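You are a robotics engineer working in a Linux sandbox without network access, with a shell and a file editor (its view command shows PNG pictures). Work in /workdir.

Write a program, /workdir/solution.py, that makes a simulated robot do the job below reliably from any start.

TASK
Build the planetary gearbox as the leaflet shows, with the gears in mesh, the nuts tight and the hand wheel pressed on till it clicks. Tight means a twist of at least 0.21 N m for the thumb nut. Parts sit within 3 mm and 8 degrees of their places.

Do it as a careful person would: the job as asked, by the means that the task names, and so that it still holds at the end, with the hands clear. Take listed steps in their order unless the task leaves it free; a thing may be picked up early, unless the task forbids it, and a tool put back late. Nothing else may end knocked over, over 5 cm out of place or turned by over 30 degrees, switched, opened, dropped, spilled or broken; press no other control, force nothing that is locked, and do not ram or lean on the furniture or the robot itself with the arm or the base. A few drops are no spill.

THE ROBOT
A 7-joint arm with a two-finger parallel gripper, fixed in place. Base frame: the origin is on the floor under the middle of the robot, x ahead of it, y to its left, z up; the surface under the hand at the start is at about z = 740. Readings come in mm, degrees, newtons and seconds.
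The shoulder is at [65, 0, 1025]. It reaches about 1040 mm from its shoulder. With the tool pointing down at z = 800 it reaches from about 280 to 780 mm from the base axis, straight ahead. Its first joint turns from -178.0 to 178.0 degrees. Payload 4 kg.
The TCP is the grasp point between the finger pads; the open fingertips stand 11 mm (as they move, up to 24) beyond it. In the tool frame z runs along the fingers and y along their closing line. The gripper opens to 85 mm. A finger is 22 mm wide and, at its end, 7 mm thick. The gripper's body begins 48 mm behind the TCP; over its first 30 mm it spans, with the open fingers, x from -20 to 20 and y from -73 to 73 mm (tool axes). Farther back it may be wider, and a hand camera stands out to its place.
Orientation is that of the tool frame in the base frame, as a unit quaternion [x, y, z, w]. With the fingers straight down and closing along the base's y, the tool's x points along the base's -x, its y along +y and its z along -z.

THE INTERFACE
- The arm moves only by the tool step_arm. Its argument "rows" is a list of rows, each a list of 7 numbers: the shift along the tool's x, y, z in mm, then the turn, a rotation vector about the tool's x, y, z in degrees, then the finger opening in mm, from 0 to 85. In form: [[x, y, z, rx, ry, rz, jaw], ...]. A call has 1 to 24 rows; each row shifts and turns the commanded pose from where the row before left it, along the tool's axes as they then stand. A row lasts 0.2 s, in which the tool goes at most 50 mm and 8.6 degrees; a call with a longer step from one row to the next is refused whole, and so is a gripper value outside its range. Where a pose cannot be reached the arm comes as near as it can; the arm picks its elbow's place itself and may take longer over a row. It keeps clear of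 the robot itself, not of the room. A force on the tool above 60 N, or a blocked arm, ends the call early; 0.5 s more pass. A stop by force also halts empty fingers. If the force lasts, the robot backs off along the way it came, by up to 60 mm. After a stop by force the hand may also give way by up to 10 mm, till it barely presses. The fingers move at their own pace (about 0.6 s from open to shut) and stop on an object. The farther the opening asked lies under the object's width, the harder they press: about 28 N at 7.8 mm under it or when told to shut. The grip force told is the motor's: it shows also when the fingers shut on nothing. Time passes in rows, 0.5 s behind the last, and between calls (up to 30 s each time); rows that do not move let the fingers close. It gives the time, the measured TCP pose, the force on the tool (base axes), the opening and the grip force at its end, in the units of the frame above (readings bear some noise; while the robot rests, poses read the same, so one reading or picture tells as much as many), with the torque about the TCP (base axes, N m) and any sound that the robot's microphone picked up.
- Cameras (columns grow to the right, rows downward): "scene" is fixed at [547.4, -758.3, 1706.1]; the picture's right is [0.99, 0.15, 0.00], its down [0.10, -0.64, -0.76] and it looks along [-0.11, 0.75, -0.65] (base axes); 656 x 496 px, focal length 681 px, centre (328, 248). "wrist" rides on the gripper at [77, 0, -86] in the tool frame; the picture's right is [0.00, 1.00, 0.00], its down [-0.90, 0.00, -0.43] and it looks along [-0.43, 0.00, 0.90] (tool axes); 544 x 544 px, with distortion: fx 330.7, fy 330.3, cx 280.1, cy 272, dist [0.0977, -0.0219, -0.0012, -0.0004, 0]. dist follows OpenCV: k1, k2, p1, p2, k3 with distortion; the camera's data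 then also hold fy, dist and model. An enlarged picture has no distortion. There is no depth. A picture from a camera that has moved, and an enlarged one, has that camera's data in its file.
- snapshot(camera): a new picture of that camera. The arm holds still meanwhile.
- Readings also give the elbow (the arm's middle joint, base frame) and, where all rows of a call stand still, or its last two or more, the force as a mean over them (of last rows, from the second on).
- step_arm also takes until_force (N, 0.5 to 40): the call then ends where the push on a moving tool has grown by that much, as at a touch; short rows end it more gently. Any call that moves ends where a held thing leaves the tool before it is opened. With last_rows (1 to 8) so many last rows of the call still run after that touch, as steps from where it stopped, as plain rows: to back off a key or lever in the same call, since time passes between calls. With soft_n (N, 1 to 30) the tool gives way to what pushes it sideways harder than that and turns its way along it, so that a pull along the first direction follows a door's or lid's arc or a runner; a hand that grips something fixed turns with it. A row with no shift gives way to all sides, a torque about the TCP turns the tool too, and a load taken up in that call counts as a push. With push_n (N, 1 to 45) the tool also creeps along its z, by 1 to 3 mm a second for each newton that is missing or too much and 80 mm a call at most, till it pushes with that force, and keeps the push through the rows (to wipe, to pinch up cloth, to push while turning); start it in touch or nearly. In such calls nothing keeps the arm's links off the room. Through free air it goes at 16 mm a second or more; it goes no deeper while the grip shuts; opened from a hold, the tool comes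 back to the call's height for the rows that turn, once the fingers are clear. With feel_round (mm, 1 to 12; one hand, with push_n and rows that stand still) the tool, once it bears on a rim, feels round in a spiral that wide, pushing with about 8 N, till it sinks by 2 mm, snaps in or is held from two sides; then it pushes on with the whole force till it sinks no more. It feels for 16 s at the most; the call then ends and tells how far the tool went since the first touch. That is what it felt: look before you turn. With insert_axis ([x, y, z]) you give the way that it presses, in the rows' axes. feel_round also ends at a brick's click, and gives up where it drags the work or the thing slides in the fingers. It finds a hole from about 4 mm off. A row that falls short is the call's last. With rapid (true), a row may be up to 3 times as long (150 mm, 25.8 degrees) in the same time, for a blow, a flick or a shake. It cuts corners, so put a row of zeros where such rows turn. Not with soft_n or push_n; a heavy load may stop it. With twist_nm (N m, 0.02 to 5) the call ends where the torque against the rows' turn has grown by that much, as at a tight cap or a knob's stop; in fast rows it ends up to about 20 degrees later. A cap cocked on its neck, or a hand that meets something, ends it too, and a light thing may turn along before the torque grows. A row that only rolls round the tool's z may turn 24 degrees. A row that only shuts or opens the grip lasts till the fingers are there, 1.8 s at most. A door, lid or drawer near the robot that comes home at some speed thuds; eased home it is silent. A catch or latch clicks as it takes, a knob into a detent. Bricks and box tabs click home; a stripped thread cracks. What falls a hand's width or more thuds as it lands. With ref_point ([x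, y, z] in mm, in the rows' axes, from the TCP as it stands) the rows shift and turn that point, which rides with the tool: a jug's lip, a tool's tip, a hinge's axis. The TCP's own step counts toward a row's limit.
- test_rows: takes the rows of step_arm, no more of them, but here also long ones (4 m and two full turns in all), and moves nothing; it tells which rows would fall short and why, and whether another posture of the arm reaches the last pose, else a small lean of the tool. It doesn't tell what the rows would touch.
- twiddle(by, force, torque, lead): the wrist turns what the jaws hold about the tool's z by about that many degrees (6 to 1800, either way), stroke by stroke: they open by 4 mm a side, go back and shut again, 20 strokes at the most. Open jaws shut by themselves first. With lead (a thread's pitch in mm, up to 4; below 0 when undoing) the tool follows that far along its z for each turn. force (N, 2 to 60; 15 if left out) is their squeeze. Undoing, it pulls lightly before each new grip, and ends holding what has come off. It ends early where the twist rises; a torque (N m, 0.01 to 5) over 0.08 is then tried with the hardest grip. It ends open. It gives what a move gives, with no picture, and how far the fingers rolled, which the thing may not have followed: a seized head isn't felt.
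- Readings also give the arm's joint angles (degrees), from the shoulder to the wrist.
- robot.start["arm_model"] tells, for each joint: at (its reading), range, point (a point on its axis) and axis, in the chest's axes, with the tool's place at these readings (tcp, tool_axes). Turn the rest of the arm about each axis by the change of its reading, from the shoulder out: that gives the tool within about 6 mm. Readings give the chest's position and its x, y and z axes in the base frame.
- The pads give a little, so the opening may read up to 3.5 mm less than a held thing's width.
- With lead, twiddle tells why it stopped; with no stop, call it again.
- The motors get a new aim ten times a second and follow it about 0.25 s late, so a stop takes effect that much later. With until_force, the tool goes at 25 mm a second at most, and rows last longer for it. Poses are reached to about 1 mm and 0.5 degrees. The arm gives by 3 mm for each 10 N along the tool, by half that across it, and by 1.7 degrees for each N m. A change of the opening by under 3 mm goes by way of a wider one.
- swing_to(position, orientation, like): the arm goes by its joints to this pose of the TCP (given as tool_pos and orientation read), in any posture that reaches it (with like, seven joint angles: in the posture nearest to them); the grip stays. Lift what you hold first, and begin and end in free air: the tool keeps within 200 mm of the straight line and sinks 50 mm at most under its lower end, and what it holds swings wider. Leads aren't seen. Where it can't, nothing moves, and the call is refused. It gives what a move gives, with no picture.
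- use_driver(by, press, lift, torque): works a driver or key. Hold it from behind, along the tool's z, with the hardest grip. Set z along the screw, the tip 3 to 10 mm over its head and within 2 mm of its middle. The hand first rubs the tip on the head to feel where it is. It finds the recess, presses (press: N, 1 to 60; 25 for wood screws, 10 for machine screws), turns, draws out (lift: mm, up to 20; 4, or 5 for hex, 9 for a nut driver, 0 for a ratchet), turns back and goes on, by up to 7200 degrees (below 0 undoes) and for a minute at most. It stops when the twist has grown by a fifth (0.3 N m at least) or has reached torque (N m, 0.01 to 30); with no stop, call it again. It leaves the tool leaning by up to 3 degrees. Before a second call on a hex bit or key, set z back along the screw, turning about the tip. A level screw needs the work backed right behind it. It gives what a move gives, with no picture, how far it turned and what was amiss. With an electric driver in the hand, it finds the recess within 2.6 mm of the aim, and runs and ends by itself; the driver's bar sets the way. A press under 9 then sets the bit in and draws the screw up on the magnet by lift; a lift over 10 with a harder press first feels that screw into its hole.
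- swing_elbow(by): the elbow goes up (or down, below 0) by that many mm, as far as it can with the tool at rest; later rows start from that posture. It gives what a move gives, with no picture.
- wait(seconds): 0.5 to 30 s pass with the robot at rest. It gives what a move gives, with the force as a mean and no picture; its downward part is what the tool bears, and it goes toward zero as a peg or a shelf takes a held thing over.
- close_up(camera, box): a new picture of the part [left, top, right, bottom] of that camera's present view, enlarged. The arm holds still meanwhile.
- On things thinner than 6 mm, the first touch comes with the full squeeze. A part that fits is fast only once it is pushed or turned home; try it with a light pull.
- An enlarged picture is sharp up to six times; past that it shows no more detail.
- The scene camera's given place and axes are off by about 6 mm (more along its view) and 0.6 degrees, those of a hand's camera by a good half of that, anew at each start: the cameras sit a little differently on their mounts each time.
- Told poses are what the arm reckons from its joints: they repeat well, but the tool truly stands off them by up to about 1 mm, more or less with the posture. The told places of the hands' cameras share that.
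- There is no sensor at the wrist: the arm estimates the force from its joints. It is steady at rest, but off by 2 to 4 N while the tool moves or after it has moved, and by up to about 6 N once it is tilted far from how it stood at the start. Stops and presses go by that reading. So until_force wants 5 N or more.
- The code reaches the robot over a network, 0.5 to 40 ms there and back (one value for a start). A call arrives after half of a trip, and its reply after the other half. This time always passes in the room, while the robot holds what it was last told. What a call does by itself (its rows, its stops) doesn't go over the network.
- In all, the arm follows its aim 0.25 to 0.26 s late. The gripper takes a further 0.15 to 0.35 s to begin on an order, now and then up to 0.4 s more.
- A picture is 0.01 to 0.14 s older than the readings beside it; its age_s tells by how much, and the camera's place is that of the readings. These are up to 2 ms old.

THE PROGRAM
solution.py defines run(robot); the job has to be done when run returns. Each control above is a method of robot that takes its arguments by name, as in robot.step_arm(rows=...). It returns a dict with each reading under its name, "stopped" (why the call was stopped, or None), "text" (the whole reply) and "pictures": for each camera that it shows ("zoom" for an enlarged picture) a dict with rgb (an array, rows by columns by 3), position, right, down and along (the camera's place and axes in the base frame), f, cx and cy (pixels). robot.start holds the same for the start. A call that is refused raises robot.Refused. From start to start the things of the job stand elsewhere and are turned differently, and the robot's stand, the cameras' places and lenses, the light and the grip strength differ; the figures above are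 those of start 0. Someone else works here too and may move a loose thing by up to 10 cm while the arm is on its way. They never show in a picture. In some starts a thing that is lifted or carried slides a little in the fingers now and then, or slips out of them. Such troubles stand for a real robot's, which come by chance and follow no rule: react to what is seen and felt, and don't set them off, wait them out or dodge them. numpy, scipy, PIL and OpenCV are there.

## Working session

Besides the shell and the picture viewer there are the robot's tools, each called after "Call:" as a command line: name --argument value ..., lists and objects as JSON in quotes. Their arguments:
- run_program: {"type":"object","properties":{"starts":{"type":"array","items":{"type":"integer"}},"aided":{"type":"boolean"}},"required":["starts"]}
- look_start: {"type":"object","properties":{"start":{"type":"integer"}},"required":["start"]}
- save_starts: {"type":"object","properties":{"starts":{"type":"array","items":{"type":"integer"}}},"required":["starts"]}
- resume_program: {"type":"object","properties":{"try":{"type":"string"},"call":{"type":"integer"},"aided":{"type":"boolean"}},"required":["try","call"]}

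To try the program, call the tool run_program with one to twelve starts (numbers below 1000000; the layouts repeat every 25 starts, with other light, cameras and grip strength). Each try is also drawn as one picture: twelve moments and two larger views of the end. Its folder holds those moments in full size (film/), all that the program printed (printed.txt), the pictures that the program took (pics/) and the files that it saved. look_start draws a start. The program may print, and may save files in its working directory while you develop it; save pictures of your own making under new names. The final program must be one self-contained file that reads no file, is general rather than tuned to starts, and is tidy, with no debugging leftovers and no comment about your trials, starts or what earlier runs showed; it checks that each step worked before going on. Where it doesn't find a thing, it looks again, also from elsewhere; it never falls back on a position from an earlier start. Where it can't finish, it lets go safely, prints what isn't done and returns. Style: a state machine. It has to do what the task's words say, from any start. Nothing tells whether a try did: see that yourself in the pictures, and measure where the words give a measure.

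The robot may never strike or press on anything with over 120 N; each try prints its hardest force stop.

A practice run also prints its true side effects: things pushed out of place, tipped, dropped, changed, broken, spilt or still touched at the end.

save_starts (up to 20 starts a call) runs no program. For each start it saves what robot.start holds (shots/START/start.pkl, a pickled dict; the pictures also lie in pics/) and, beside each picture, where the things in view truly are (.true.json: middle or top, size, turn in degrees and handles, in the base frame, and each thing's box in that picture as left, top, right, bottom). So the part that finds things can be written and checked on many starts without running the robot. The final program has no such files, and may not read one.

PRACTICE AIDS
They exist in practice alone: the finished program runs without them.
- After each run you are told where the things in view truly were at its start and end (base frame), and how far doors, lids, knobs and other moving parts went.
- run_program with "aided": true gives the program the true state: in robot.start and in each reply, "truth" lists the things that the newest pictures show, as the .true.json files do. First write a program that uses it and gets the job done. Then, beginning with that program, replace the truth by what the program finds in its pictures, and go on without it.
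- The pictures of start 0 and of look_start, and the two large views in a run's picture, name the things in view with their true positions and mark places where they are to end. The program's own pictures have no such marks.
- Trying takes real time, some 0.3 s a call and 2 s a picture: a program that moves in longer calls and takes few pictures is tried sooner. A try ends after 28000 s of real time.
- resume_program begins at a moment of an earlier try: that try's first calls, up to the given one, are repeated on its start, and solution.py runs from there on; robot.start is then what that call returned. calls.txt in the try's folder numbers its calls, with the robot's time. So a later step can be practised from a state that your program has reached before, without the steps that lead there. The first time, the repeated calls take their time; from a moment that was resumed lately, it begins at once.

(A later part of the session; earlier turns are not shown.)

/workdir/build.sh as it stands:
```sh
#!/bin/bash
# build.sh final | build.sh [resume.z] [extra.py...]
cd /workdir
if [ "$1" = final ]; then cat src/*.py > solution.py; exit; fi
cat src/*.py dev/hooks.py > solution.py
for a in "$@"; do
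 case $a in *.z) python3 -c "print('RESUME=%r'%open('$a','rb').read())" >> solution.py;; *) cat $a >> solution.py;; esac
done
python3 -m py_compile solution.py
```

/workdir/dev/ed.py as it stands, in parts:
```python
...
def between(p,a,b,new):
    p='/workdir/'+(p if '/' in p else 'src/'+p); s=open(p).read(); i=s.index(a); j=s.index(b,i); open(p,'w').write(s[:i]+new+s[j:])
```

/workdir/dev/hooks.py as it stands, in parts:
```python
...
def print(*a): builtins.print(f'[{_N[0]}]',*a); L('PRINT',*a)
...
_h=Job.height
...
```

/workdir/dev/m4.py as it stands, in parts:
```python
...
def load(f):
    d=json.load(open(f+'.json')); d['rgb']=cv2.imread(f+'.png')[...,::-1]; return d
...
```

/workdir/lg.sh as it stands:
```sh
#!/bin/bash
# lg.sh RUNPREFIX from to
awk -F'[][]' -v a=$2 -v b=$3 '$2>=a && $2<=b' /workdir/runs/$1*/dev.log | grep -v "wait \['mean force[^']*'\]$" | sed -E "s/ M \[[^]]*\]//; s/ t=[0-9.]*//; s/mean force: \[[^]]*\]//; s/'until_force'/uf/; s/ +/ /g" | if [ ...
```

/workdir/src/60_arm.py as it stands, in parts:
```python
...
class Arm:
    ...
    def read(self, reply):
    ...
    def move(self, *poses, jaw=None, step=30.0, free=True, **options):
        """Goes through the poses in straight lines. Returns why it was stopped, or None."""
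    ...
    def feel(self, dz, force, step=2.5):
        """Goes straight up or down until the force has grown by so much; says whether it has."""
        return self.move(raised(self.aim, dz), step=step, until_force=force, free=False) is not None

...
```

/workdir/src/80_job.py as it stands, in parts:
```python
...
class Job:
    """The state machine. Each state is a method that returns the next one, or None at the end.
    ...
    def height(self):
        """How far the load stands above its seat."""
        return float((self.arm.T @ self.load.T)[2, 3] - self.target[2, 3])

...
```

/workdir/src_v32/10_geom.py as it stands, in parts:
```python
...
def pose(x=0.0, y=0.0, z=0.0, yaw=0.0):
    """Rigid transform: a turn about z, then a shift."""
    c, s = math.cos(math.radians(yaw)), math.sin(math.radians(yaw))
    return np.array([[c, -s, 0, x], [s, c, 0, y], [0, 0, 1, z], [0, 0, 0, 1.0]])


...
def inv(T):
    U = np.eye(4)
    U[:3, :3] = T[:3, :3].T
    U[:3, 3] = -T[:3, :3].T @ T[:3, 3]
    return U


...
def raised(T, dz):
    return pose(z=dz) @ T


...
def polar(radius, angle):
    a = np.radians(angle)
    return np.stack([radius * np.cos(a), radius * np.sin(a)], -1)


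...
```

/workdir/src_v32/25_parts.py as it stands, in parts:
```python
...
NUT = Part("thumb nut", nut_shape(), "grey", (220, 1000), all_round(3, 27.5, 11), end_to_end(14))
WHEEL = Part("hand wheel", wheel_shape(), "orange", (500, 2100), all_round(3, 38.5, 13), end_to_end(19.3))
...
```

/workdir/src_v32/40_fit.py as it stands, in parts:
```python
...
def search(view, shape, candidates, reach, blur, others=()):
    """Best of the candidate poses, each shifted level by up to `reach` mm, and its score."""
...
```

Call:
run_program --starts '[243,14,110,23]' --aided true

```text
start 243: the program ran to its end; ended at 1704 s after 731 calls; force stops 0; side effects: none; picture: runs/041_start243/film.png
truly, at the start (base frame, mm): planet carrier middle [192.0, 531.0, 759.0], turned 146.0 degrees; ring gear middle [373.0, 629.0, 748.0], turned -121.0 degrees; sun gear middle [251.0, 808.0, 773.0], turned 110.0 degrees; bearing bridge middle [618.0, 277.0, 744.0], turned 118.0 degrees; planet gear middle [178.0, 408.0, 755.0], turned -79.0 degrees; planet bush middle [698.0, 68.0, 755.0], turned 66.0 degrees; spacer middle [579.0, 18.0, 750.0], turned -163.0 degrees; planet gear middle [132.0, 804.0, 755.0], turned 104.0 degrees; planet bush middle [547.0, 497.0, 755.0], turned 115.0 degrees; spacer middle [507.0, 191.0, 750.0], turned 104.0 degrees; planet gear middle [8.0, 653.0, 755.0], turned -34.0 degrees; planet bush middle [748.0, 214.0, 755.0], turned 126.0 degrees; spacer middle [411.0, 169.0, 750.0], turned -22.0 degrees; thumb nut middle [481.0, 118.0, 747.0], turned -167.0 degrees; thumb nut middle [786.0, 324.0, 747.0], turned 148.0 degrees; thumb nut middle [632.0, 65.0, 747.0], turned -35.0 degrees
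truly, at the end (base frame, mm): planet carrier middle [444.0, 385.0, 771.0], turned 75.0 degrees; ring gear middle [446.0, 376.0, 769.0], turned -45.0 degrees; sun gear middle [453.0, 382.0, 795.0], turned 149.0 degrees; bearing bridge middle [448.0, 400.0, 802.0], turned -165.0 degrees; planet gear middle [462.0, 348.0, 776.0], turned -75.0 degrees; planet bush middle [462.0, 348.0, 776.0], turned 131.0 degrees; spacer middle [524.0, 363.0, 787.0], turned -88.0 degrees; planet gear middle [478.0, 408.0, 776.0], turned 46.0 degrees; planet bush middle [478.0, 408.0, 776.0], turned 112.0 degrees; planet gear middle [418.0, 392.0, 776.0], turned -134.0 degrees; planet bush middle [418.0, 392.0, 776.0], turned 123.0 degrees; spacer middle [400.0, 330.0, 787.0], turned 6.0 degrees; thumb nut middle [400.0, 330.0, 813.0], turned -173.0 degrees; thumb nut middle [433.0, 453.0, 813.0], turned 14.0 degrees; thumb nut middle [524.0, 363.0, 813.0], turned 4.0 degrees; hand wheel middle [453.0, 383.0, 827.0], turned 129.0 degrees
[495] thumb nut: slipped from the fingers
[513] thumb nut: slipped from the fingers
[523] thumb nut: not seen standing there
[731] the gearbox is built

start 14: the program ran to its end; ended at 1664 s after 753 calls; force stops 0; side effects: none; picture: runs/041_start14/film.png
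truly, at the start (base frame, mm): planet carrier middle [270.0, 442.0, 759.0], turned -66.0 degrees; ring gear middle [298.0, 789.0, 748.0], turned 138.0 degrees; sun gear middle [234.0, 557.0, 773.0], turned -167.0 degrees; bearing bridge middle [576.0, 354.0, 744.0], turned -127.0 degrees; planet gear middle [189.0, 677.0, 755.0], turned 32.0 degrees; planet bush middle [503.0, 193.0, 755.0], turned 130.0 degrees; spacer middle [421.0, 285.0, 750.0], turned -135.0 degrees; planet gear middle [76.0, 741.0, 755.0], turned -126.0 degrees; planet bush middle [355.0, 366.0, 755.0], turned 57.0 degrees; spacer middle [374.0, 335.0, 750.0], turned 129.0 degrees; planet gear middle [-16.0, 697.0, 755.0], turned -126.0 degrees; planet bush middle [521.0, 539.0, 755.0], turned -30.0 degrees; spacer middle [773.0, 451.0, 750.0], turned -116.0 degrees; thumb nut middle [512.0, 125.0, 747.0], turned 42.0 degrees; thumb nut middle [450.0, 185.0, 747.0], turned 161.0 degrees; thumb nut middle [715.0, 239.0, 747.0], turned -69.0 degrees
truly, at the end (base frame, mm): planet carrier middle [389.0, 530.0, 771.0], turned -45.0 degrees; ring gear middle [392.0, 521.0, 769.0], turned 75.0 degrees; sun gear middle [382.0, 523.0, 795.0], turned 122.0 degrees; bearing bridge middle [377.0, 541.0, 802.0], turned -165.0 degrees; planet gear middle [408.0, 548.0, 776.0], turned 14.0 degrees; planet bush middle [392.0, 488.0, 776.0], turned -159.0 degrees; spacer middle [363.0, 595.0, 787.0], turned -153.0 degrees; planet gear middle [347.0, 533.0, 776.0], turned 165.0 degrees; planet bush middle [348.0, 532.0, 776.0], turned -20.0 degrees; spacer middle [330.0, 471.0, 787.0], turned -140.0 degrees; planet gear middle [392.0, 488.0, 776.0], turned -136.0 degrees; thumb nut middle [363.0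, 595.0, 813.0], turned -72.0 degrees; thumb nut middle [330.0, 471.0, 813.0], turned 166.0 degrees; thumb nut middle [453.0, 504.0, 813.0], turned 54.0 degrees; hand wheel middle [382.0, 524.0, 827.0], turned -103.0 degrees
[106] planet bush: slipped from the fingers
[359] spacer: not under the hand
[753] the gearbox is built

start 110: the program ran to its end; ended at 1684 s after 804 calls; force stops 0; side effects: none; picture: runs/041_start110/film.png
truly, at the start (base frame, mm): planet carrier middle [315.0, 419.0, 759.0], turned -30.0 degrees; ring gear middle [446.0, 601.0, 748.0], turned -81.0 degrees; sun gear middle [193.0, 639.0, 773.0], turned -177.0 degrees; bearing bridge middle [730.0, 222.0, 744.0], turned 50.0 degrees; planet gear middle [228.0, 359.0, 755.0], turned 5.0 degrees; planet bush middle [389.0, 213.0, 755.0], turned 109.0 degrees; spacer middle [659.0, 70.0, 750.0], turned 111.0 degrees; planet gear middle [252.0, 503.0, 755.0], turned 110.0 degrees; planet bush middle [888.0, 323.0, 755.0], turned -9.0 degrees; spacer middle [578.0, 67.0, 750.0], turned -132.0 degrees; planet gear middle [416.0, 788.0, 755.0], turned 114.0 degrees; planet bush middle [565.0, 180.0, 755.0], turned -42.0 degrees; spacer middle [797.0, 108.0, 750.0], turned -53.0 degrees; thumb nut middle [636.0, 121.0, 747.0], turned -137.0 degrees; thumb nut middle [766.0, 50.0, 747.0], turned -45.0 degrees; thumb nut middle [511.0, 146.0, 747.0], turned -42.0 degrees
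truly, at the end (base frame, mm): planet carrier middle [529.0, 389.0, 771.0], turned -44.0 degrees; ring gear middle [516.0, 375.0, 769.0], turned -45.0 degrees; sun gear middle [523.0, 382.0, 795.0], turned 122.0 degrees; bearing bridge middle [541.0, 377.0, 802.0], turned 75.0 degrees; planet gear middle [533.0, 348.0, 776.0], turned 14.0 degrees; planet bush middle [488.0, 391.0, 776.0], turned 81.0 degrees; planet gear middle [488.0, 391.0, 776.0], turned 44.0 degrees; spacer middle [471.0, 330.0, 787.0], turned -88.0 degrees; planet gear middle [548.0, 408.0, 776.0], turned 74.0 degrees; planet bush middle [533.0, 348.0, 776.0], turned 20.0 degrees; spacer middle [595.0, 363.0, 787.0], turned 13.0 degrees; thumb nut middle [504.0, 454.0, 813.0], turned 118.0 degrees; thumb nut middle [595.0, 363.0, 813.0], turned 87.0 degrees; thumb nut middle [471.0, 330.0, 813.0], turned 156.0 degrees; hand wheel middle [523.0, 382.0, 827.0], turned -102.0 degrees
[804] the gearbox is built

start 23: the program ran to its end; ended at 1557 s after 667 calls; force stops 0; side effects: none; picture: runs/041_start23/film.png
truly, at the start (base frame, mm): planet carrier middle [469.0, 489.0, 759.0], turned 0.0 degrees; ring gear middle [626.0, 508.0, 748.0], turned -99.0 degrees; sun gear middle [581.0, 706.0, 773.0], turned 28.0 degrees; bearing bridge middle [681.0, 66.0, 744.0], turned -161.0 degrees; planet gear middle [661.0, 643.0, 755.0], turned -171.0 degrees; planet bush middle [552.0, -88.0, 755.0], turned -23.0 degrees; spacer middle [502.0, -56.0, 750.0], turned -84.0 degrees; planet gear middle [425.0, 766.0, 755.0], turned 158.0 degrees; planet bush middle [478.0, -256.0, 755.0], turned 51.0 degrees; spacer middle [468.0, 130.0, 750.0], turned 78.0 degrees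; planet gear middle [460.0, 632.0, 755.0], turned 150.0 degrees; planet bush middle [442.0, -53.0, 755.0], turned 37.0 degrees; spacer middle [474.0, 63.0, 750.0], turned -144.0 degrees; thumb nut middle [692.0, -81.0, 747.0], turned 150.0 degrees; thumb nut middle [361.0, 60.0, 747.0], turned 47.0 degrees; thumb nut middle [705.0, -195.0, 747.0], turned -124.0 degrees
truly, at the end (base frame, mm): planet carrier middle [586.0, 258.0, 771.0], turned 29.0 degrees; ring gear middle [581.0, 250.0, 769.0], turned -90.0 degrees; sun gear middle [590.0, 250.0, 795.0], turned 12.0 degrees; bearing bridge middle [599.0, 266.0, 802.0], turned 150.0 degrees; planet gear middle [626.0, 250.0, 776.0], turned -178.0 degrees; planet bush middle [626.0, 250.0, 776.0], turned 47.0 degrees; planet gear middle [572.0, 282.0, 776.0], turned 61.0 degrees; planet bush middle [572.0, 220.0, 776.0], turned 128.0 degrees; spacer middle [516.0, 250.0, 787.0], turned 146.0 degrees; planet gear middle [573.0, 220.0, 776.0], turned 152.0 degrees; planet bush middle [573.0, 282.0, 776.0], turned 33.0 degrees; spacer middle [627.0, 314.0, 787.0], turned -172.0 degrees; thumb nut middle [627.0, 314.0, 813.0], turned 173.0 degrees; thumb nut middle [516.0, 250.0, 813.0], turned 2.0 degrees; thumb nut middle [627.0, 186.0, 813.0], turned -21.0 degrees; hand wheel middle [591.0, 250.0, 827.0], turned -32.0 degrees
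[667] the gearbox is built
```

```bash
cd /workdir; grep -H feel_round runs/041*/dev.log | sed -E 's/ M \[[^]]*\]//; s/ q \[[^]]*\]//' | cut -c1-330; for r in runs/041*; do echo $r; python3 - $r <<'EOF'
import re,sys
L=open(sys.argv[1]+'/dev.log').read().split('\n'); cur=None
for i,l in enumerate(L):
    if 'STATE tighten' in l: cur=[]; z=[]
    if 'WRING' in l: cur.append(float(l.split()[-1])); z.append(eval(re.search(r't=\S+ (\[.*?\])',L[i-1])[1])[2]); g=re.search(r' w \S+ (\S+)',L[i-2])[1]
    if 'STATE check' in l and cur: print('  ',g,len(cur),sorted(cur)[-4:],z[0],z[-1]); cur=None
EOF
done; grep -A3 twiddle runs/041_start110/dev.log | sed -E 's/ M \[[^]]*\]//; s/ q \[[^]]*\]//' | cut -c1-200 | head -24; ./lg.sh 041_start14 350 364
```

```text
runs/041_start243/dev.log:[449]   mv2 {'push_n': 10, 'feel_round': 2.5} t=768.7 [401.1, 330.4, 838.9] F [0.0, 9.2, 4.6] w 27.2 37.4 mean force: [-1.85, -0.96, 7.15] | the tool went since the first touch: [0.6, 0.3, -1.2]
runs/041_start110
   20.6 21 [0.21, 0.221, 0.28, 0.34] 834.4 834.6
   20.3 35 [0.23, 0.24, 0.28, 0.329] 834.5 834.8
   19.6 21 [0.229, 0.261, 0.28, 0.28] 834.7 834.7
runs/041_start14
   24.7 21 [0.28, 0.28, 0.302, 0.33] 834.2 834.8
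   24.6 14 [0.26, 0.26, 0.36, 0.38] 834.1 834.5
   24.6 9 [0.24, 0.279, 0.32, 0.36] 834.4 834.2
runs/041_start23
   39.8 7 [0.19, 0.27, 0.412, 0.62] 834.3 833.7
   39.7 5 [0.22, 0.27, 0.399, 0.63] 833.9 834.3
   39.7 4 [0.07, 0.26, 0.46, 0.52] 835.3 835.4
runs/041_start243
   42.6 5 [0.23, 0.24, 0.34, 0.38] 833.9 833.7
   42.5 3 [0.12, 0.329, 0.33] 834.4 834.4
   42.9 4 [0.231, 0.28, 0.41, 0.489] 834.1 834.3
[449]   twiddle {'by': 900, 'torque': 0.15, 'lead': 1.25} t=804.3 [471.3, 328.9, 835.0] F [1.4, 1.2, -1.8] w 41.6 0.0 mean force: [1.01, 0.52, -1.45] | fingers rolled: 900.0 | strokes: 6
[450]   mv2  t=805.4 [471.3, 328.9, 835.1] F [0.8, 0.5, -2.3] w 38.0 0.0 mean force: [1.01, 0.82, -1.85]
[451]   mv2 {'until_force': 8} t=806.3 [470.4, 329.2, 839.4] F [1.1, -0.5, -2.7] w 37.6 0.0 
[452]   mv24  t=811.6 [470.3, 329.5, 839.0] F [1.9, 0.6, -0.2] w 37.6 0.1 
--
[454]   twiddle {'by': 900, 'torque': 0.15, 'lead': 1.25} t=875.8 [471.3, 329.6, 836.5] F [0.3, -0.7, -0.5] w 41.6 0.1 mean force: [1.46, -0.41, -0.96] | fingers rolled: 900.0 | strokes: 6
[455]   mv2  t=877.2 [470.6, 330.3, 836.2] F [1.3, -0.6, -0.4] w 38.0 0.1 mean force: [0.97, 0.01, -0.77]
[456]   mv1 {'until_force': 8} t=878.0 [470.7, 329.5, 836.2] F [1.4, -0.2, -0.9] w 38.0 0.1 
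[457]   mv24  t=883.3 [470.9, 329.4, 836.7] F [0.2, -0.3, -1.5] w 38.0 0.2 
[458]   twiddle {'by': 900, 'torque': 0.15, 'lead': 1.25} t=926.9 [471.1, 328.8, 835.4] F [1.4, -0.5, -1.4] w 42.4 0.1 mean force: [1.12, -0.81, -1.71] | fingers rolled: 530.0 | strokes: 5 | stopped: 
[459]   mv2  t=928.7 [471.2, 328.8, 835.4] F [1.3, -0.3, -1.8] w 38.0 0.2 mean force: [1.18, -0.09, -1.8]
[460]   mv1 {'until_force': 8} t=929.4 [470.0, 329.2, 834.5] F [1.1, -0.1, -0.9] w 38.0 0.1 
[460] STATE tighten (15, 'thumb nut') real 816
--
[550]   twiddle {'by': 900, 'torque': 0.15, 'lead': 1.25} t=1104.6 [594.3, 362.7, 837.4] F [0.9, 0.5, -0.5] w 41.6 0.0 mean force: [1.24, 0.58, -0.81] | fingers rolled: 900.0 | strokes: 6
[551]   mv2  t=1106.0 [594.3, 362.7, 837.4] F [0.6, -0.3, -0.7] w 38.0 0.0 mean force: [0.6, -0.41, -0.95]
[552]   mv1 {'until_force': 8} t=1106.7 [594.4, 362.3, 838.8] F [2.7, 1.1, -0.8] w 38.0 0.1 
[553]   mv18  t=1110.8 [594.9, 361.2, 838.8] F [0.5, 0.4, -1.3] w 38.0 0.0 
[554]   twiddle {'by': 900, 'torque': 0.15, 'lead': 1.25} t=1173.9 [594.8, 361.9, 836.9] F [1.9, 0.9, -2.7] w 42.4 0.1 mean force: [2.36, 0.75, -2.85] | fingers rolled: 900.0 | strokes: 6
[555]   mv2  t=1175.2 [594.5, 362.4, 836.9] F [2.3, 0.3, -1.9] w 37.6 0.1 mean force: [2.4, 0.56, -1.75]
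[556]   mv1 {'until_force': 8} t=1175.9 [594.3, 362.5, 836.8] F [0.7, 0.8, -2.6] w 37.6 0.0 
[557]   mv24  t=1181.2 [594.4, 362.0, 836.3] F [1.9, -0.5, -1.8] w 37.6 0.1 
[558]   twiddle {'by': 900, 'torque': 0.15, 'lead': 1.25} t=1212.5 [595.2, 361.9, 835.2] F [1.1, -0.3, -2.4] w 41.6 0.1 mean force: [0.83, 0.12, -1.74] | fingers rolled: 356.0 | strokes: 4 | stopped: 
[559]   mv2  t=1213.9 [595.3, 361.9, 835.2] F [0.9, -0.9, -2.1] w 37.6 0.0 mean force: [0.85, -0.19, -2.23]
[350] mv1 [362.1, 523.1, 867.8] F [0.1, 0.6, -0.3] w 85.3 0.0 
[352] fit refit sun gear q=0.87 [383.27 523.88 762.1 ] yaw -118.41 tilt 0.00 d [-0.15 0.29 0.55 0. 0. -0.18]
[352] STATE accept (8, 'sun gear') real 550
[352] seated [ 0.7 -0.43 0.55 -0. -0. -178.44]
[352] STATE choose (8, 'sun gear') real 550
[352] STATE locate (11, 'spacer') real 551
[353] mv11 [350.2, 307.7, 867.2] F [-0.1, 2.9, 1.1] w 85.3 0.1 
[356] fit measure spacer q=0.98 [374.19 334.86 740. ] yaw -2.49 tilt 0.00 d [-0.04 0.04 0. 0. 0. -1.12]
[356] STATE grasp (11, 'spacer') real 557
[357] mv4 [374.1, 335.1, 796.5] F [-0.8, 1.3, 1.8] w 34.4 0.1 
[359] fit measure spacer q=0.02 [375.43 332.94 740. ] yaw -2.48 tilt 0.00 d [0.04 0.09 0. 0. 0. 0.01]
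[359] PRINT spacer: not under the hand
[359] STATE look_round (11, 'spacer') real 563
[360] mv2 [374.3, 335.1, 866.5] F [-1.1, 3.3, 0.4] w 34.4 0.0 
[361] mv5 [367.8, 324.9, 977.5] F [-0.5, 2.5, -0.3] w 84.8 0.0 
[363] STATE locate (11, 'spacer') real 569
[364] mv5 [438.1, 326.8, 867.6] F [-0.3, 1.2, -0.2] w 84.8 0.0 
```

```bash
cd /workdir && python3 - <<'EOF'
import sys; sys.path.insert(0,'dev')
from ed import *
between('80_job.py','        """Lowers the load by feel onto its seat;','        for force in (12, 15):','''        """Lowers the load by feel onto its seat; a nut only to its thread, and the wheel to its shaft.

        Caught on the tip of its pin, it is tried a little to each side; caught lower down, it is pushed harder."""
        arm, step, goal = self.arm, self.step, self.target @ inv(self.load.T)
        special = {NUT: (step.depth - 3.5, self.screw), WHEEL: (step.depth + 2, self.press)}
        low_enough, then = special.get(step.part, (2, self.release))
        arm.move(raised(goal, -2), step=2.5, until_force=9, free=False)
        for offset in polar(1.2, (0, 180, 90, 270)):
            if max(low_enough, step.depth - 2) <= self.height() < step.depth + 2:
                arm.move(raised(arm.aim, 4), pose(*offset, step.depth + 4) @ goal)
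                arm.feel(-step.depth - 6, 9)
''')
EOF
grep -n "def polar" -A4 src/10_geom.py; grep -n "def pose" -A6 src/10_geom.py
cat > dev/x14.py <<'EOF'

_ins=Job.insert; _rng=np.random.default_rng(5)
def insert(self):
    if self.jams==0 and self.step.part is not WHEEL and _h(self)>self.step.depth+5:
        a=_rng.uniform(0,360); d=pose(*polar(1.7,a)); L('BIAS',a)
        keep=self.target; self.target=d@self.target; self.arm.move(d@self.arm.aim)
        nxt=_ins(self); self.target=keep; return nxt
    return _ins(self)
Job.insert=insert
EOF
./build.sh dev/x14.py
```

```text
75:def polar(radius, angle):
76-    a = np.radians(angle)
77-    return np.stack([radius * np.cos(a), radius * np.sin(a)], -1)
78-
79-
18:def pose(x=0.0, y=0.0, z=0.0, yaw=0.0):
19-    """Rigid transform: a turn about z, then a shift."""
20-    c, s = math.cos(math.radians(yaw)), math.sin(math.radians(yaw))
21-    return np.array([[c, -s, 0, x], [s, c, 0, y], [0, 0, 1, z], [0, 0, 0, 1.0]])
22-
23-
24-def twist(six):
```

Call:
run_program --starts '[243,110,23]' --aided true

```text
start 243: the program ran to its end; ended at 1631 s after 715 calls; force stops 0; side effects: none; picture: runs/042_start243/film.png
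truly, at the start (base frame, mm): planet carrier middle [192.0, 531.0, 759.0], turned 146.0 degrees; ring gear middle [373.0, 629.0, 748.0], turned -121.0 degrees; sun gear middle [251.0, 808.0, 773.0], turned 110.0 degrees; bearing bridge middle [618.0, 277.0, 744.0], turned 118.0 degrees; planet gear middle [178.0, 408.0, 755.0], turned -79.0 degrees; planet bush middle [698.0, 68.0, 755.0], turned 66.0 degrees; spacer middle [579.0, 18.0, 750.0], turned -163.0 degrees; planet gear middle [132.0, 804.0, 755.0], turned 104.0 degrees; planet bush middle [547.0, 497.0, 755.0], turned 115.0 degrees; spacer middle [507.0, 191.0, 750.0], turned 104.0 degrees; planet gear middle [8.0, 653.0, 755.0], turned -34.0 degrees; planet bush middle [748.0, 214.0, 755.0], turned 126.0 degrees; spacer middle [411.0, 169.0, 750.0], turned -22.0 degrees; thumb nut middle [481.0, 118.0, 747.0], turned -167.0 degrees; thumb nut middle [786.0, 324.0, 747.0], turned 148.0 degrees; thumb nut middle [632.0, 65.0, 747.0], turned -35.0 degrees
truly, at the end (base frame, mm): planet carrier middle [443.0, 385.0, 771.0], turned 74.0 degrees; ring gear middle [450.0, 392.0, 769.0], turned -165.0 degrees; sun gear middle [452.0, 382.0, 795.0], turned 116.0 degrees; bearing bridge middle [447.0, 400.0, 802.0], turned -165.0 degrees; planet gear middle [461.0, 347.0, 776.0], turned -74.0 degrees; planet bush middle [461.0, 347.0, 776.0], turned 133.0 degrees; spacer middle [524.0, 363.0, 787.0], turned -102.0 degrees; planet gear middle [479.0, 408.0, 776.0], turned 48.0 degrees; planet bush middle [478.0, 408.0, 776.0], turned 106.0 degrees; planet gear middle [417.0, 392.0, 776.0], turned -134.0 degrees; planet bush middle [417.0, 392.0, 776.0], turned 134.0 degrees; spacer middle [400.0, 330.0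, 787.0], turned -90.0 degrees; thumb nut middle [400.0, 330.0, 813.0], turned 51.0 degrees; thumb nut middle [433.0, 453.0, 813.0], turned 12.0 degrees; thumb nut middle [524.0, 363.0, 813.0], turned 96.0 degrees; hand wheel middle [453.0, 382.0, 827.0], turned 133.0 degrees
[196] ring gear: stuck above its seat
[390] spacer: stuck above its seat
[563] thumb nut: stuck above its seat
[715] the gearbox is built

start 110: the program ran to its end; ended at 1717 s after 825 calls; force stops 0; side effects: none; picture: runs/042_start110/film.png
truly, at the start (base frame, mm): planet carrier middle [315.0, 419.0, 759.0], turned -30.0 degrees; ring gear middle [446.0, 601.0, 748.0], turned -81.0 degrees; sun gear middle [193.0, 639.0, 773.0], turned -177.0 degrees; bearing bridge middle [730.0, 222.0, 744.0], turned 50.0 degrees; planet gear middle [228.0, 359.0, 755.0], turned 5.0 degrees; planet bush middle [389.0, 213.0, 755.0], turned 109.0 degrees; spacer middle [659.0, 70.0, 750.0], turned 111.0 degrees; planet gear middle [252.0, 503.0, 755.0], turned 110.0 degrees; planet bush middle [888.0, 323.0, 755.0], turned -9.0 degrees; spacer middle [578.0, 67.0, 750.0], turned -132.0 degrees; planet gear middle [416.0, 788.0, 755.0], turned 114.0 degrees; planet bush middle [565.0, 180.0, 755.0], turned -42.0 degrees; spacer middle [797.0, 108.0, 750.0], turned -53.0 degrees; thumb nut middle [636.0, 121.0, 747.0], turned -137.0 degrees; thumb nut middle [766.0, 50.0, 747.0], turned -45.0 degrees; thumb nut middle [511.0, 146.0, 747.0], turned -42.0 degrees
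truly, at the end (base frame, mm): planet carrier middle [529.0, 389.0, 771.0], turned -45.0 degrees; ring gear middle [521.0, 391.0, 769.0], turned -165.0 degrees; sun gear middle [523.0, 382.0, 795.0], turned 120.0 degrees; bearing bridge middle [540.0, 377.0, 802.0], turned 75.0 degrees; planet gear middle [532.0, 347.0, 776.0], turned 14.0 degrees; planet bush middle [488.0, 392.0, 776.0], turned 80.0 degrees; planet gear middle [488.0, 391.0, 776.0], turned 44.0 degrees; spacer middle [471.0, 330.0, 787.0], turned -99.0 degrees; planet gear middle [549.0, 408.0, 776.0], turned 75.0 degrees; planet bush middle [532.0, 348.0, 776.0], turned 21.0 degrees; spacer middle [594.0, 363.0, 787.0], turned 26.0 degrees; thumb nut middle [504.0, 454.0, 813.0], turned 117.0 degrees; thumb nut middle [595.0, 363.0, 813.0], turned 90.0 degrees; thumb nut middle [471.0, 330.0, 813.0], turned -40.0 degrees; hand wheel middle [523.0, 382.0, 826.0], turned -100.0 degrees
[825] the gearbox is built

start 23: the program ran to its end; ended at 1700 s after 770 calls; force stops 0; side effects: none; picture: runs/042_start23/film.png
truly, at the start (base frame, mm): planet carrier middle [469.0, 489.0, 759.0], turned 0.0 degrees; ring gear middle [626.0, 508.0, 748.0], turned -99.0 degrees; sun gear middle [581.0, 706.0, 773.0], turned 28.0 degrees; bearing bridge middle [681.0, 66.0, 744.0], turned -161.0 degrees; planet gear middle [661.0, 643.0, 755.0], turned -171.0 degrees; planet bush middle [552.0, -88.0, 755.0], turned -23.0 degrees; spacer middle [502.0, -56.0, 750.0], turned -84.0 degrees; planet gear middle [425.0, 766.0, 755.0], turned 158.0 degrees; planet bush middle [478.0, -256.0, 755.0], turned 51.0 degrees; spacer middle [468.0, 130.0, 750.0], turned 78.0 degrees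; planet gear middle [460.0, 632.0, 755.0], turned 150.0 degrees; planet bush middle [442.0, -53.0, 755.0], turned 37.0 degrees; spacer middle [474.0, 63.0, 750.0], turned -144.0 degrees; thumb nut middle [692.0, -81.0, 747.0], turned 150.0 degrees; thumb nut middle [361.0, 60.0, 747.0], turned 47.0 degrees; thumb nut middle [705.0, -195.0, 747.0], turned -124.0 degrees
truly, at the end (base frame, mm): planet carrier middle [585.0, 258.0, 771.0], turned 31.0 degrees; ring gear middle [581.0, 250.0, 769.0], turned -90.0 degrees; sun gear middle [590.0, 250.0, 795.0], turned 17.0 degrees; bearing bridge middle [599.0, 266.0, 802.0], turned 150.0 degrees; planet gear middle [626.0, 250.0, 776.0], turned -179.0 degrees; planet bush middle [626.0, 250.0, 776.0], turned 45.0 degrees; planet gear middle [571.0, 282.0, 776.0], turned 57.0 degrees; planet bush middle [572.0, 219.0, 776.0], turned 132.0 degrees; spacer middle [516.0, 250.0, 787.0], turned 60.0 degrees; planet gear middle [572.0, 218.0, 776.0], turned 150.0 degrees; planet bush middle [571.0, 281.0, 776.0], turned 23.0 degrees; spacer middle [627.0, 314.0, 787.0], turned 177.0 degrees; thumb nut middle [627.0, 314.0, 813.0], turned 172.0 degrees; thumb nut middle [516.0, 250.0, 813.0], turned 7.0 degrees; thumb nut middle [627.0, 186.0, 813.0], turned -12.0 degrees; hand wheel middle [590.0, 250.0, 827.0], turned -32.0 degrees
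[69] planet carrier: not under the hand
[225] ring gear: stuck above its seat
[430] sun gear: stuck above its seat
[469] spacer: stuck above its seat
[652] thumb nut: stuck above its seat
[770] the gearbox is built
```

```bash
cd /workdir; python3 - <<'EOF'
import re,glob
for r in sorted(glob.glob('runs/042*')):
    print(r); L=open(r+'/dev.log').read().split('\n'); cur=None
    for l in L:
        if 'STATE' in l:
            if cur and len(cur)>3: print('  ',*cur)
            cur=[l.split(' real')[0].replace('STATE insert','')] if 'STATE insert' in l else None
        elif cur is not None:
            if 'BIAS' in l: cur.append('b%d'%float(l.split()[-1]))
            elif 'until_force' in l: cur.append(re.search(r"until_force': (\d+)",l)[1]+':%.1f'%(eval(re.search(r't=\S+ (\[.*?\])',l)[1])[2]-740))
            elif 'PRINT' in l: cur.append('STUCK')
EOF
```

```text
runs/042_start110
   [191]  (4, 'ring gear') b19 9:56.0 9:47.4
   [245]  (7, 'planet gear') b147 9:89.5 12:63.1
   [413]  (9, 'spacer') b84 9:90.9 12:64.3
runs/042_start23
   [169]  (3, 'planet bush') b102 9:81.1 12:55.3
   [214]  (4, 'ring gear') b19 9:106.3 9:106.7 9:105.3 9:106.9 9:106.5 STUCK
   [275]  (5, 'planet gear') b138 9:91.4 9:91.3 9:91.3 9:91.6 9:62.3
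   [373]  (6, 'planet gear') b16 9:91.9 9:92.4 9:62.6
   [423]  (8, 'sun gear') b17 9:94.8 9:90.4 12:89.1 15:80.7 STUCK
   [460]  (11, 'spacer') b359 9:107.8 9:107.9 9:90.8 12:90.9 15:90.0 STUCK
   [523]  (9, 'spacer') b84 9:108.1 9:108.0 9:107.6 9:108.3 9:65.0
   [581]  (15, 'thumb nut') b350 9:105.7 9:107.1 9:100.6
   [641]  (14, 'thumb nut') b323 9:105.4 9:105.6 9:104.1 9:105.6 9:105.6 STUCK
   [657]  (14, 'thumb nut') 9:104.2 9:105.3 9:98.7
   [703]  (13, 'thumb nut') b303 9:105.9 9:106.6 9:100.0
runs/042_start243
   [191]  (4, 'ring gear') b19 9:103.6 12:89.3 15:89.2 STUCK
   [227]  (7, 'planet gear') b138 9:91.4 9:63.8
   [257]  (6, 'planet gear') b147 9:92.3 9:92.4 9:92.7 9:92.4 9:62.9
   [311]  (5, 'planet gear') b16 9:92.2 9:92.1 9:62.2
   [386]  (11, 'spacer') b359 9:105.7 12:106.1 STUCK
   [444]  (10, 'spacer') b84 9:107.5 9:106.8 9:106.2 9:107.6 9:64.9
   [502]  (15, 'thumb nut') b350 9:105.7 9:105.5 9:98.9
   [552]  (14, 'thumb nut') b323 9:106.2 9:106.4 9:105.6 9:106.2 9:106.0 STUCK
```

```bash
cd /workdir && cp -r src src_v42 && ./build.sh final && cp solution.py final_043.py && python3 -c "import solution" && awk 'length>120' solution.py | wc -l; python3 -m pyflakes solution.py 2>&1 | head; md5sum solution.py; diff final_033.py solution.py
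```

```text
0
python3.13: No module named pyflakes
aa79a6545414cb4631aa6a390eb621c0  solution.py
1147a1148,1151
>     def upright(self):
>         """The commanded pose with the fingers straight down."""
>         return self.stance(*self.coordinates(self.aim)[:4])
> 
1855,1856c1859,1862
<         """Lowers the load by feel onto its seat; a nut only to its thread, and the wheel to its shaft."""
<         arm, step = self.arm, self.step
---
>         """Lowers the load by feel onto its seat; a nut only to its thread, and the wheel to its shaft.
> 
>         Caught on the tip of its pin, it is tried a little to each side; caught lower down, it is pushed harder."""
>         arm, step, goal = self.arm, self.step, self.target @ inv(self.load.T)
1859c1865,1869
<         arm.move(raised(self.target, -2) @ inv(self.load.T), step=2.5, until_force=9, free=False)
---
>         arm.move(raised(goal, -2), step=2.5, until_force=9, free=False)
>         for offset in polar(1.2, (0, 180, 90, 270)):
>             if max(low_enough, step.depth - 2) <= self.height() < step.depth + 2:
>                 arm.move(raised(arm.aim, 4), pose(*offset, step.depth + 4) @ goal)
>                 arm.feel(-step.depth - 6, 9)
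1879a1890,1896
>     def straddle(self, above):
>         """Sets the open fingers, which wander as they turn, squarely round a nut so far above its seat."""
>         arm, width = self.arm, self.grip.width
>         arm.set_jaw(width + 10)
>         level = raised(self.target, above + fingertip(width) + 4)
>         arm.move(placed(arm.upright(), level[:3, 3]), step=3, until_force=8)
> 
1885,1886c1902,1906
<         if any(self.arm.screw(900, 0.15) for _ in range(4)):
<             return self.tighten
---
>         for above in (4, 2, 2, 2):
>             snug = self.arm.screw(900, 0.15)
>             self.straddle(0 if snug else above)
>             if snug:
>                 return self.tighten
1911,1912c1931
<         upright = arm.stance(*arm.coordinates(arm.aim)[:4])
<         arm.glide(placed(upright, [*self.target[:2, 3], top + fingertip(8) + 8]), jaw=8)
---
>         arm.glide(placed(arm.upright(), [*self.target[:2, 3], top + fingertip(8) + 8]), jaw=8)
```

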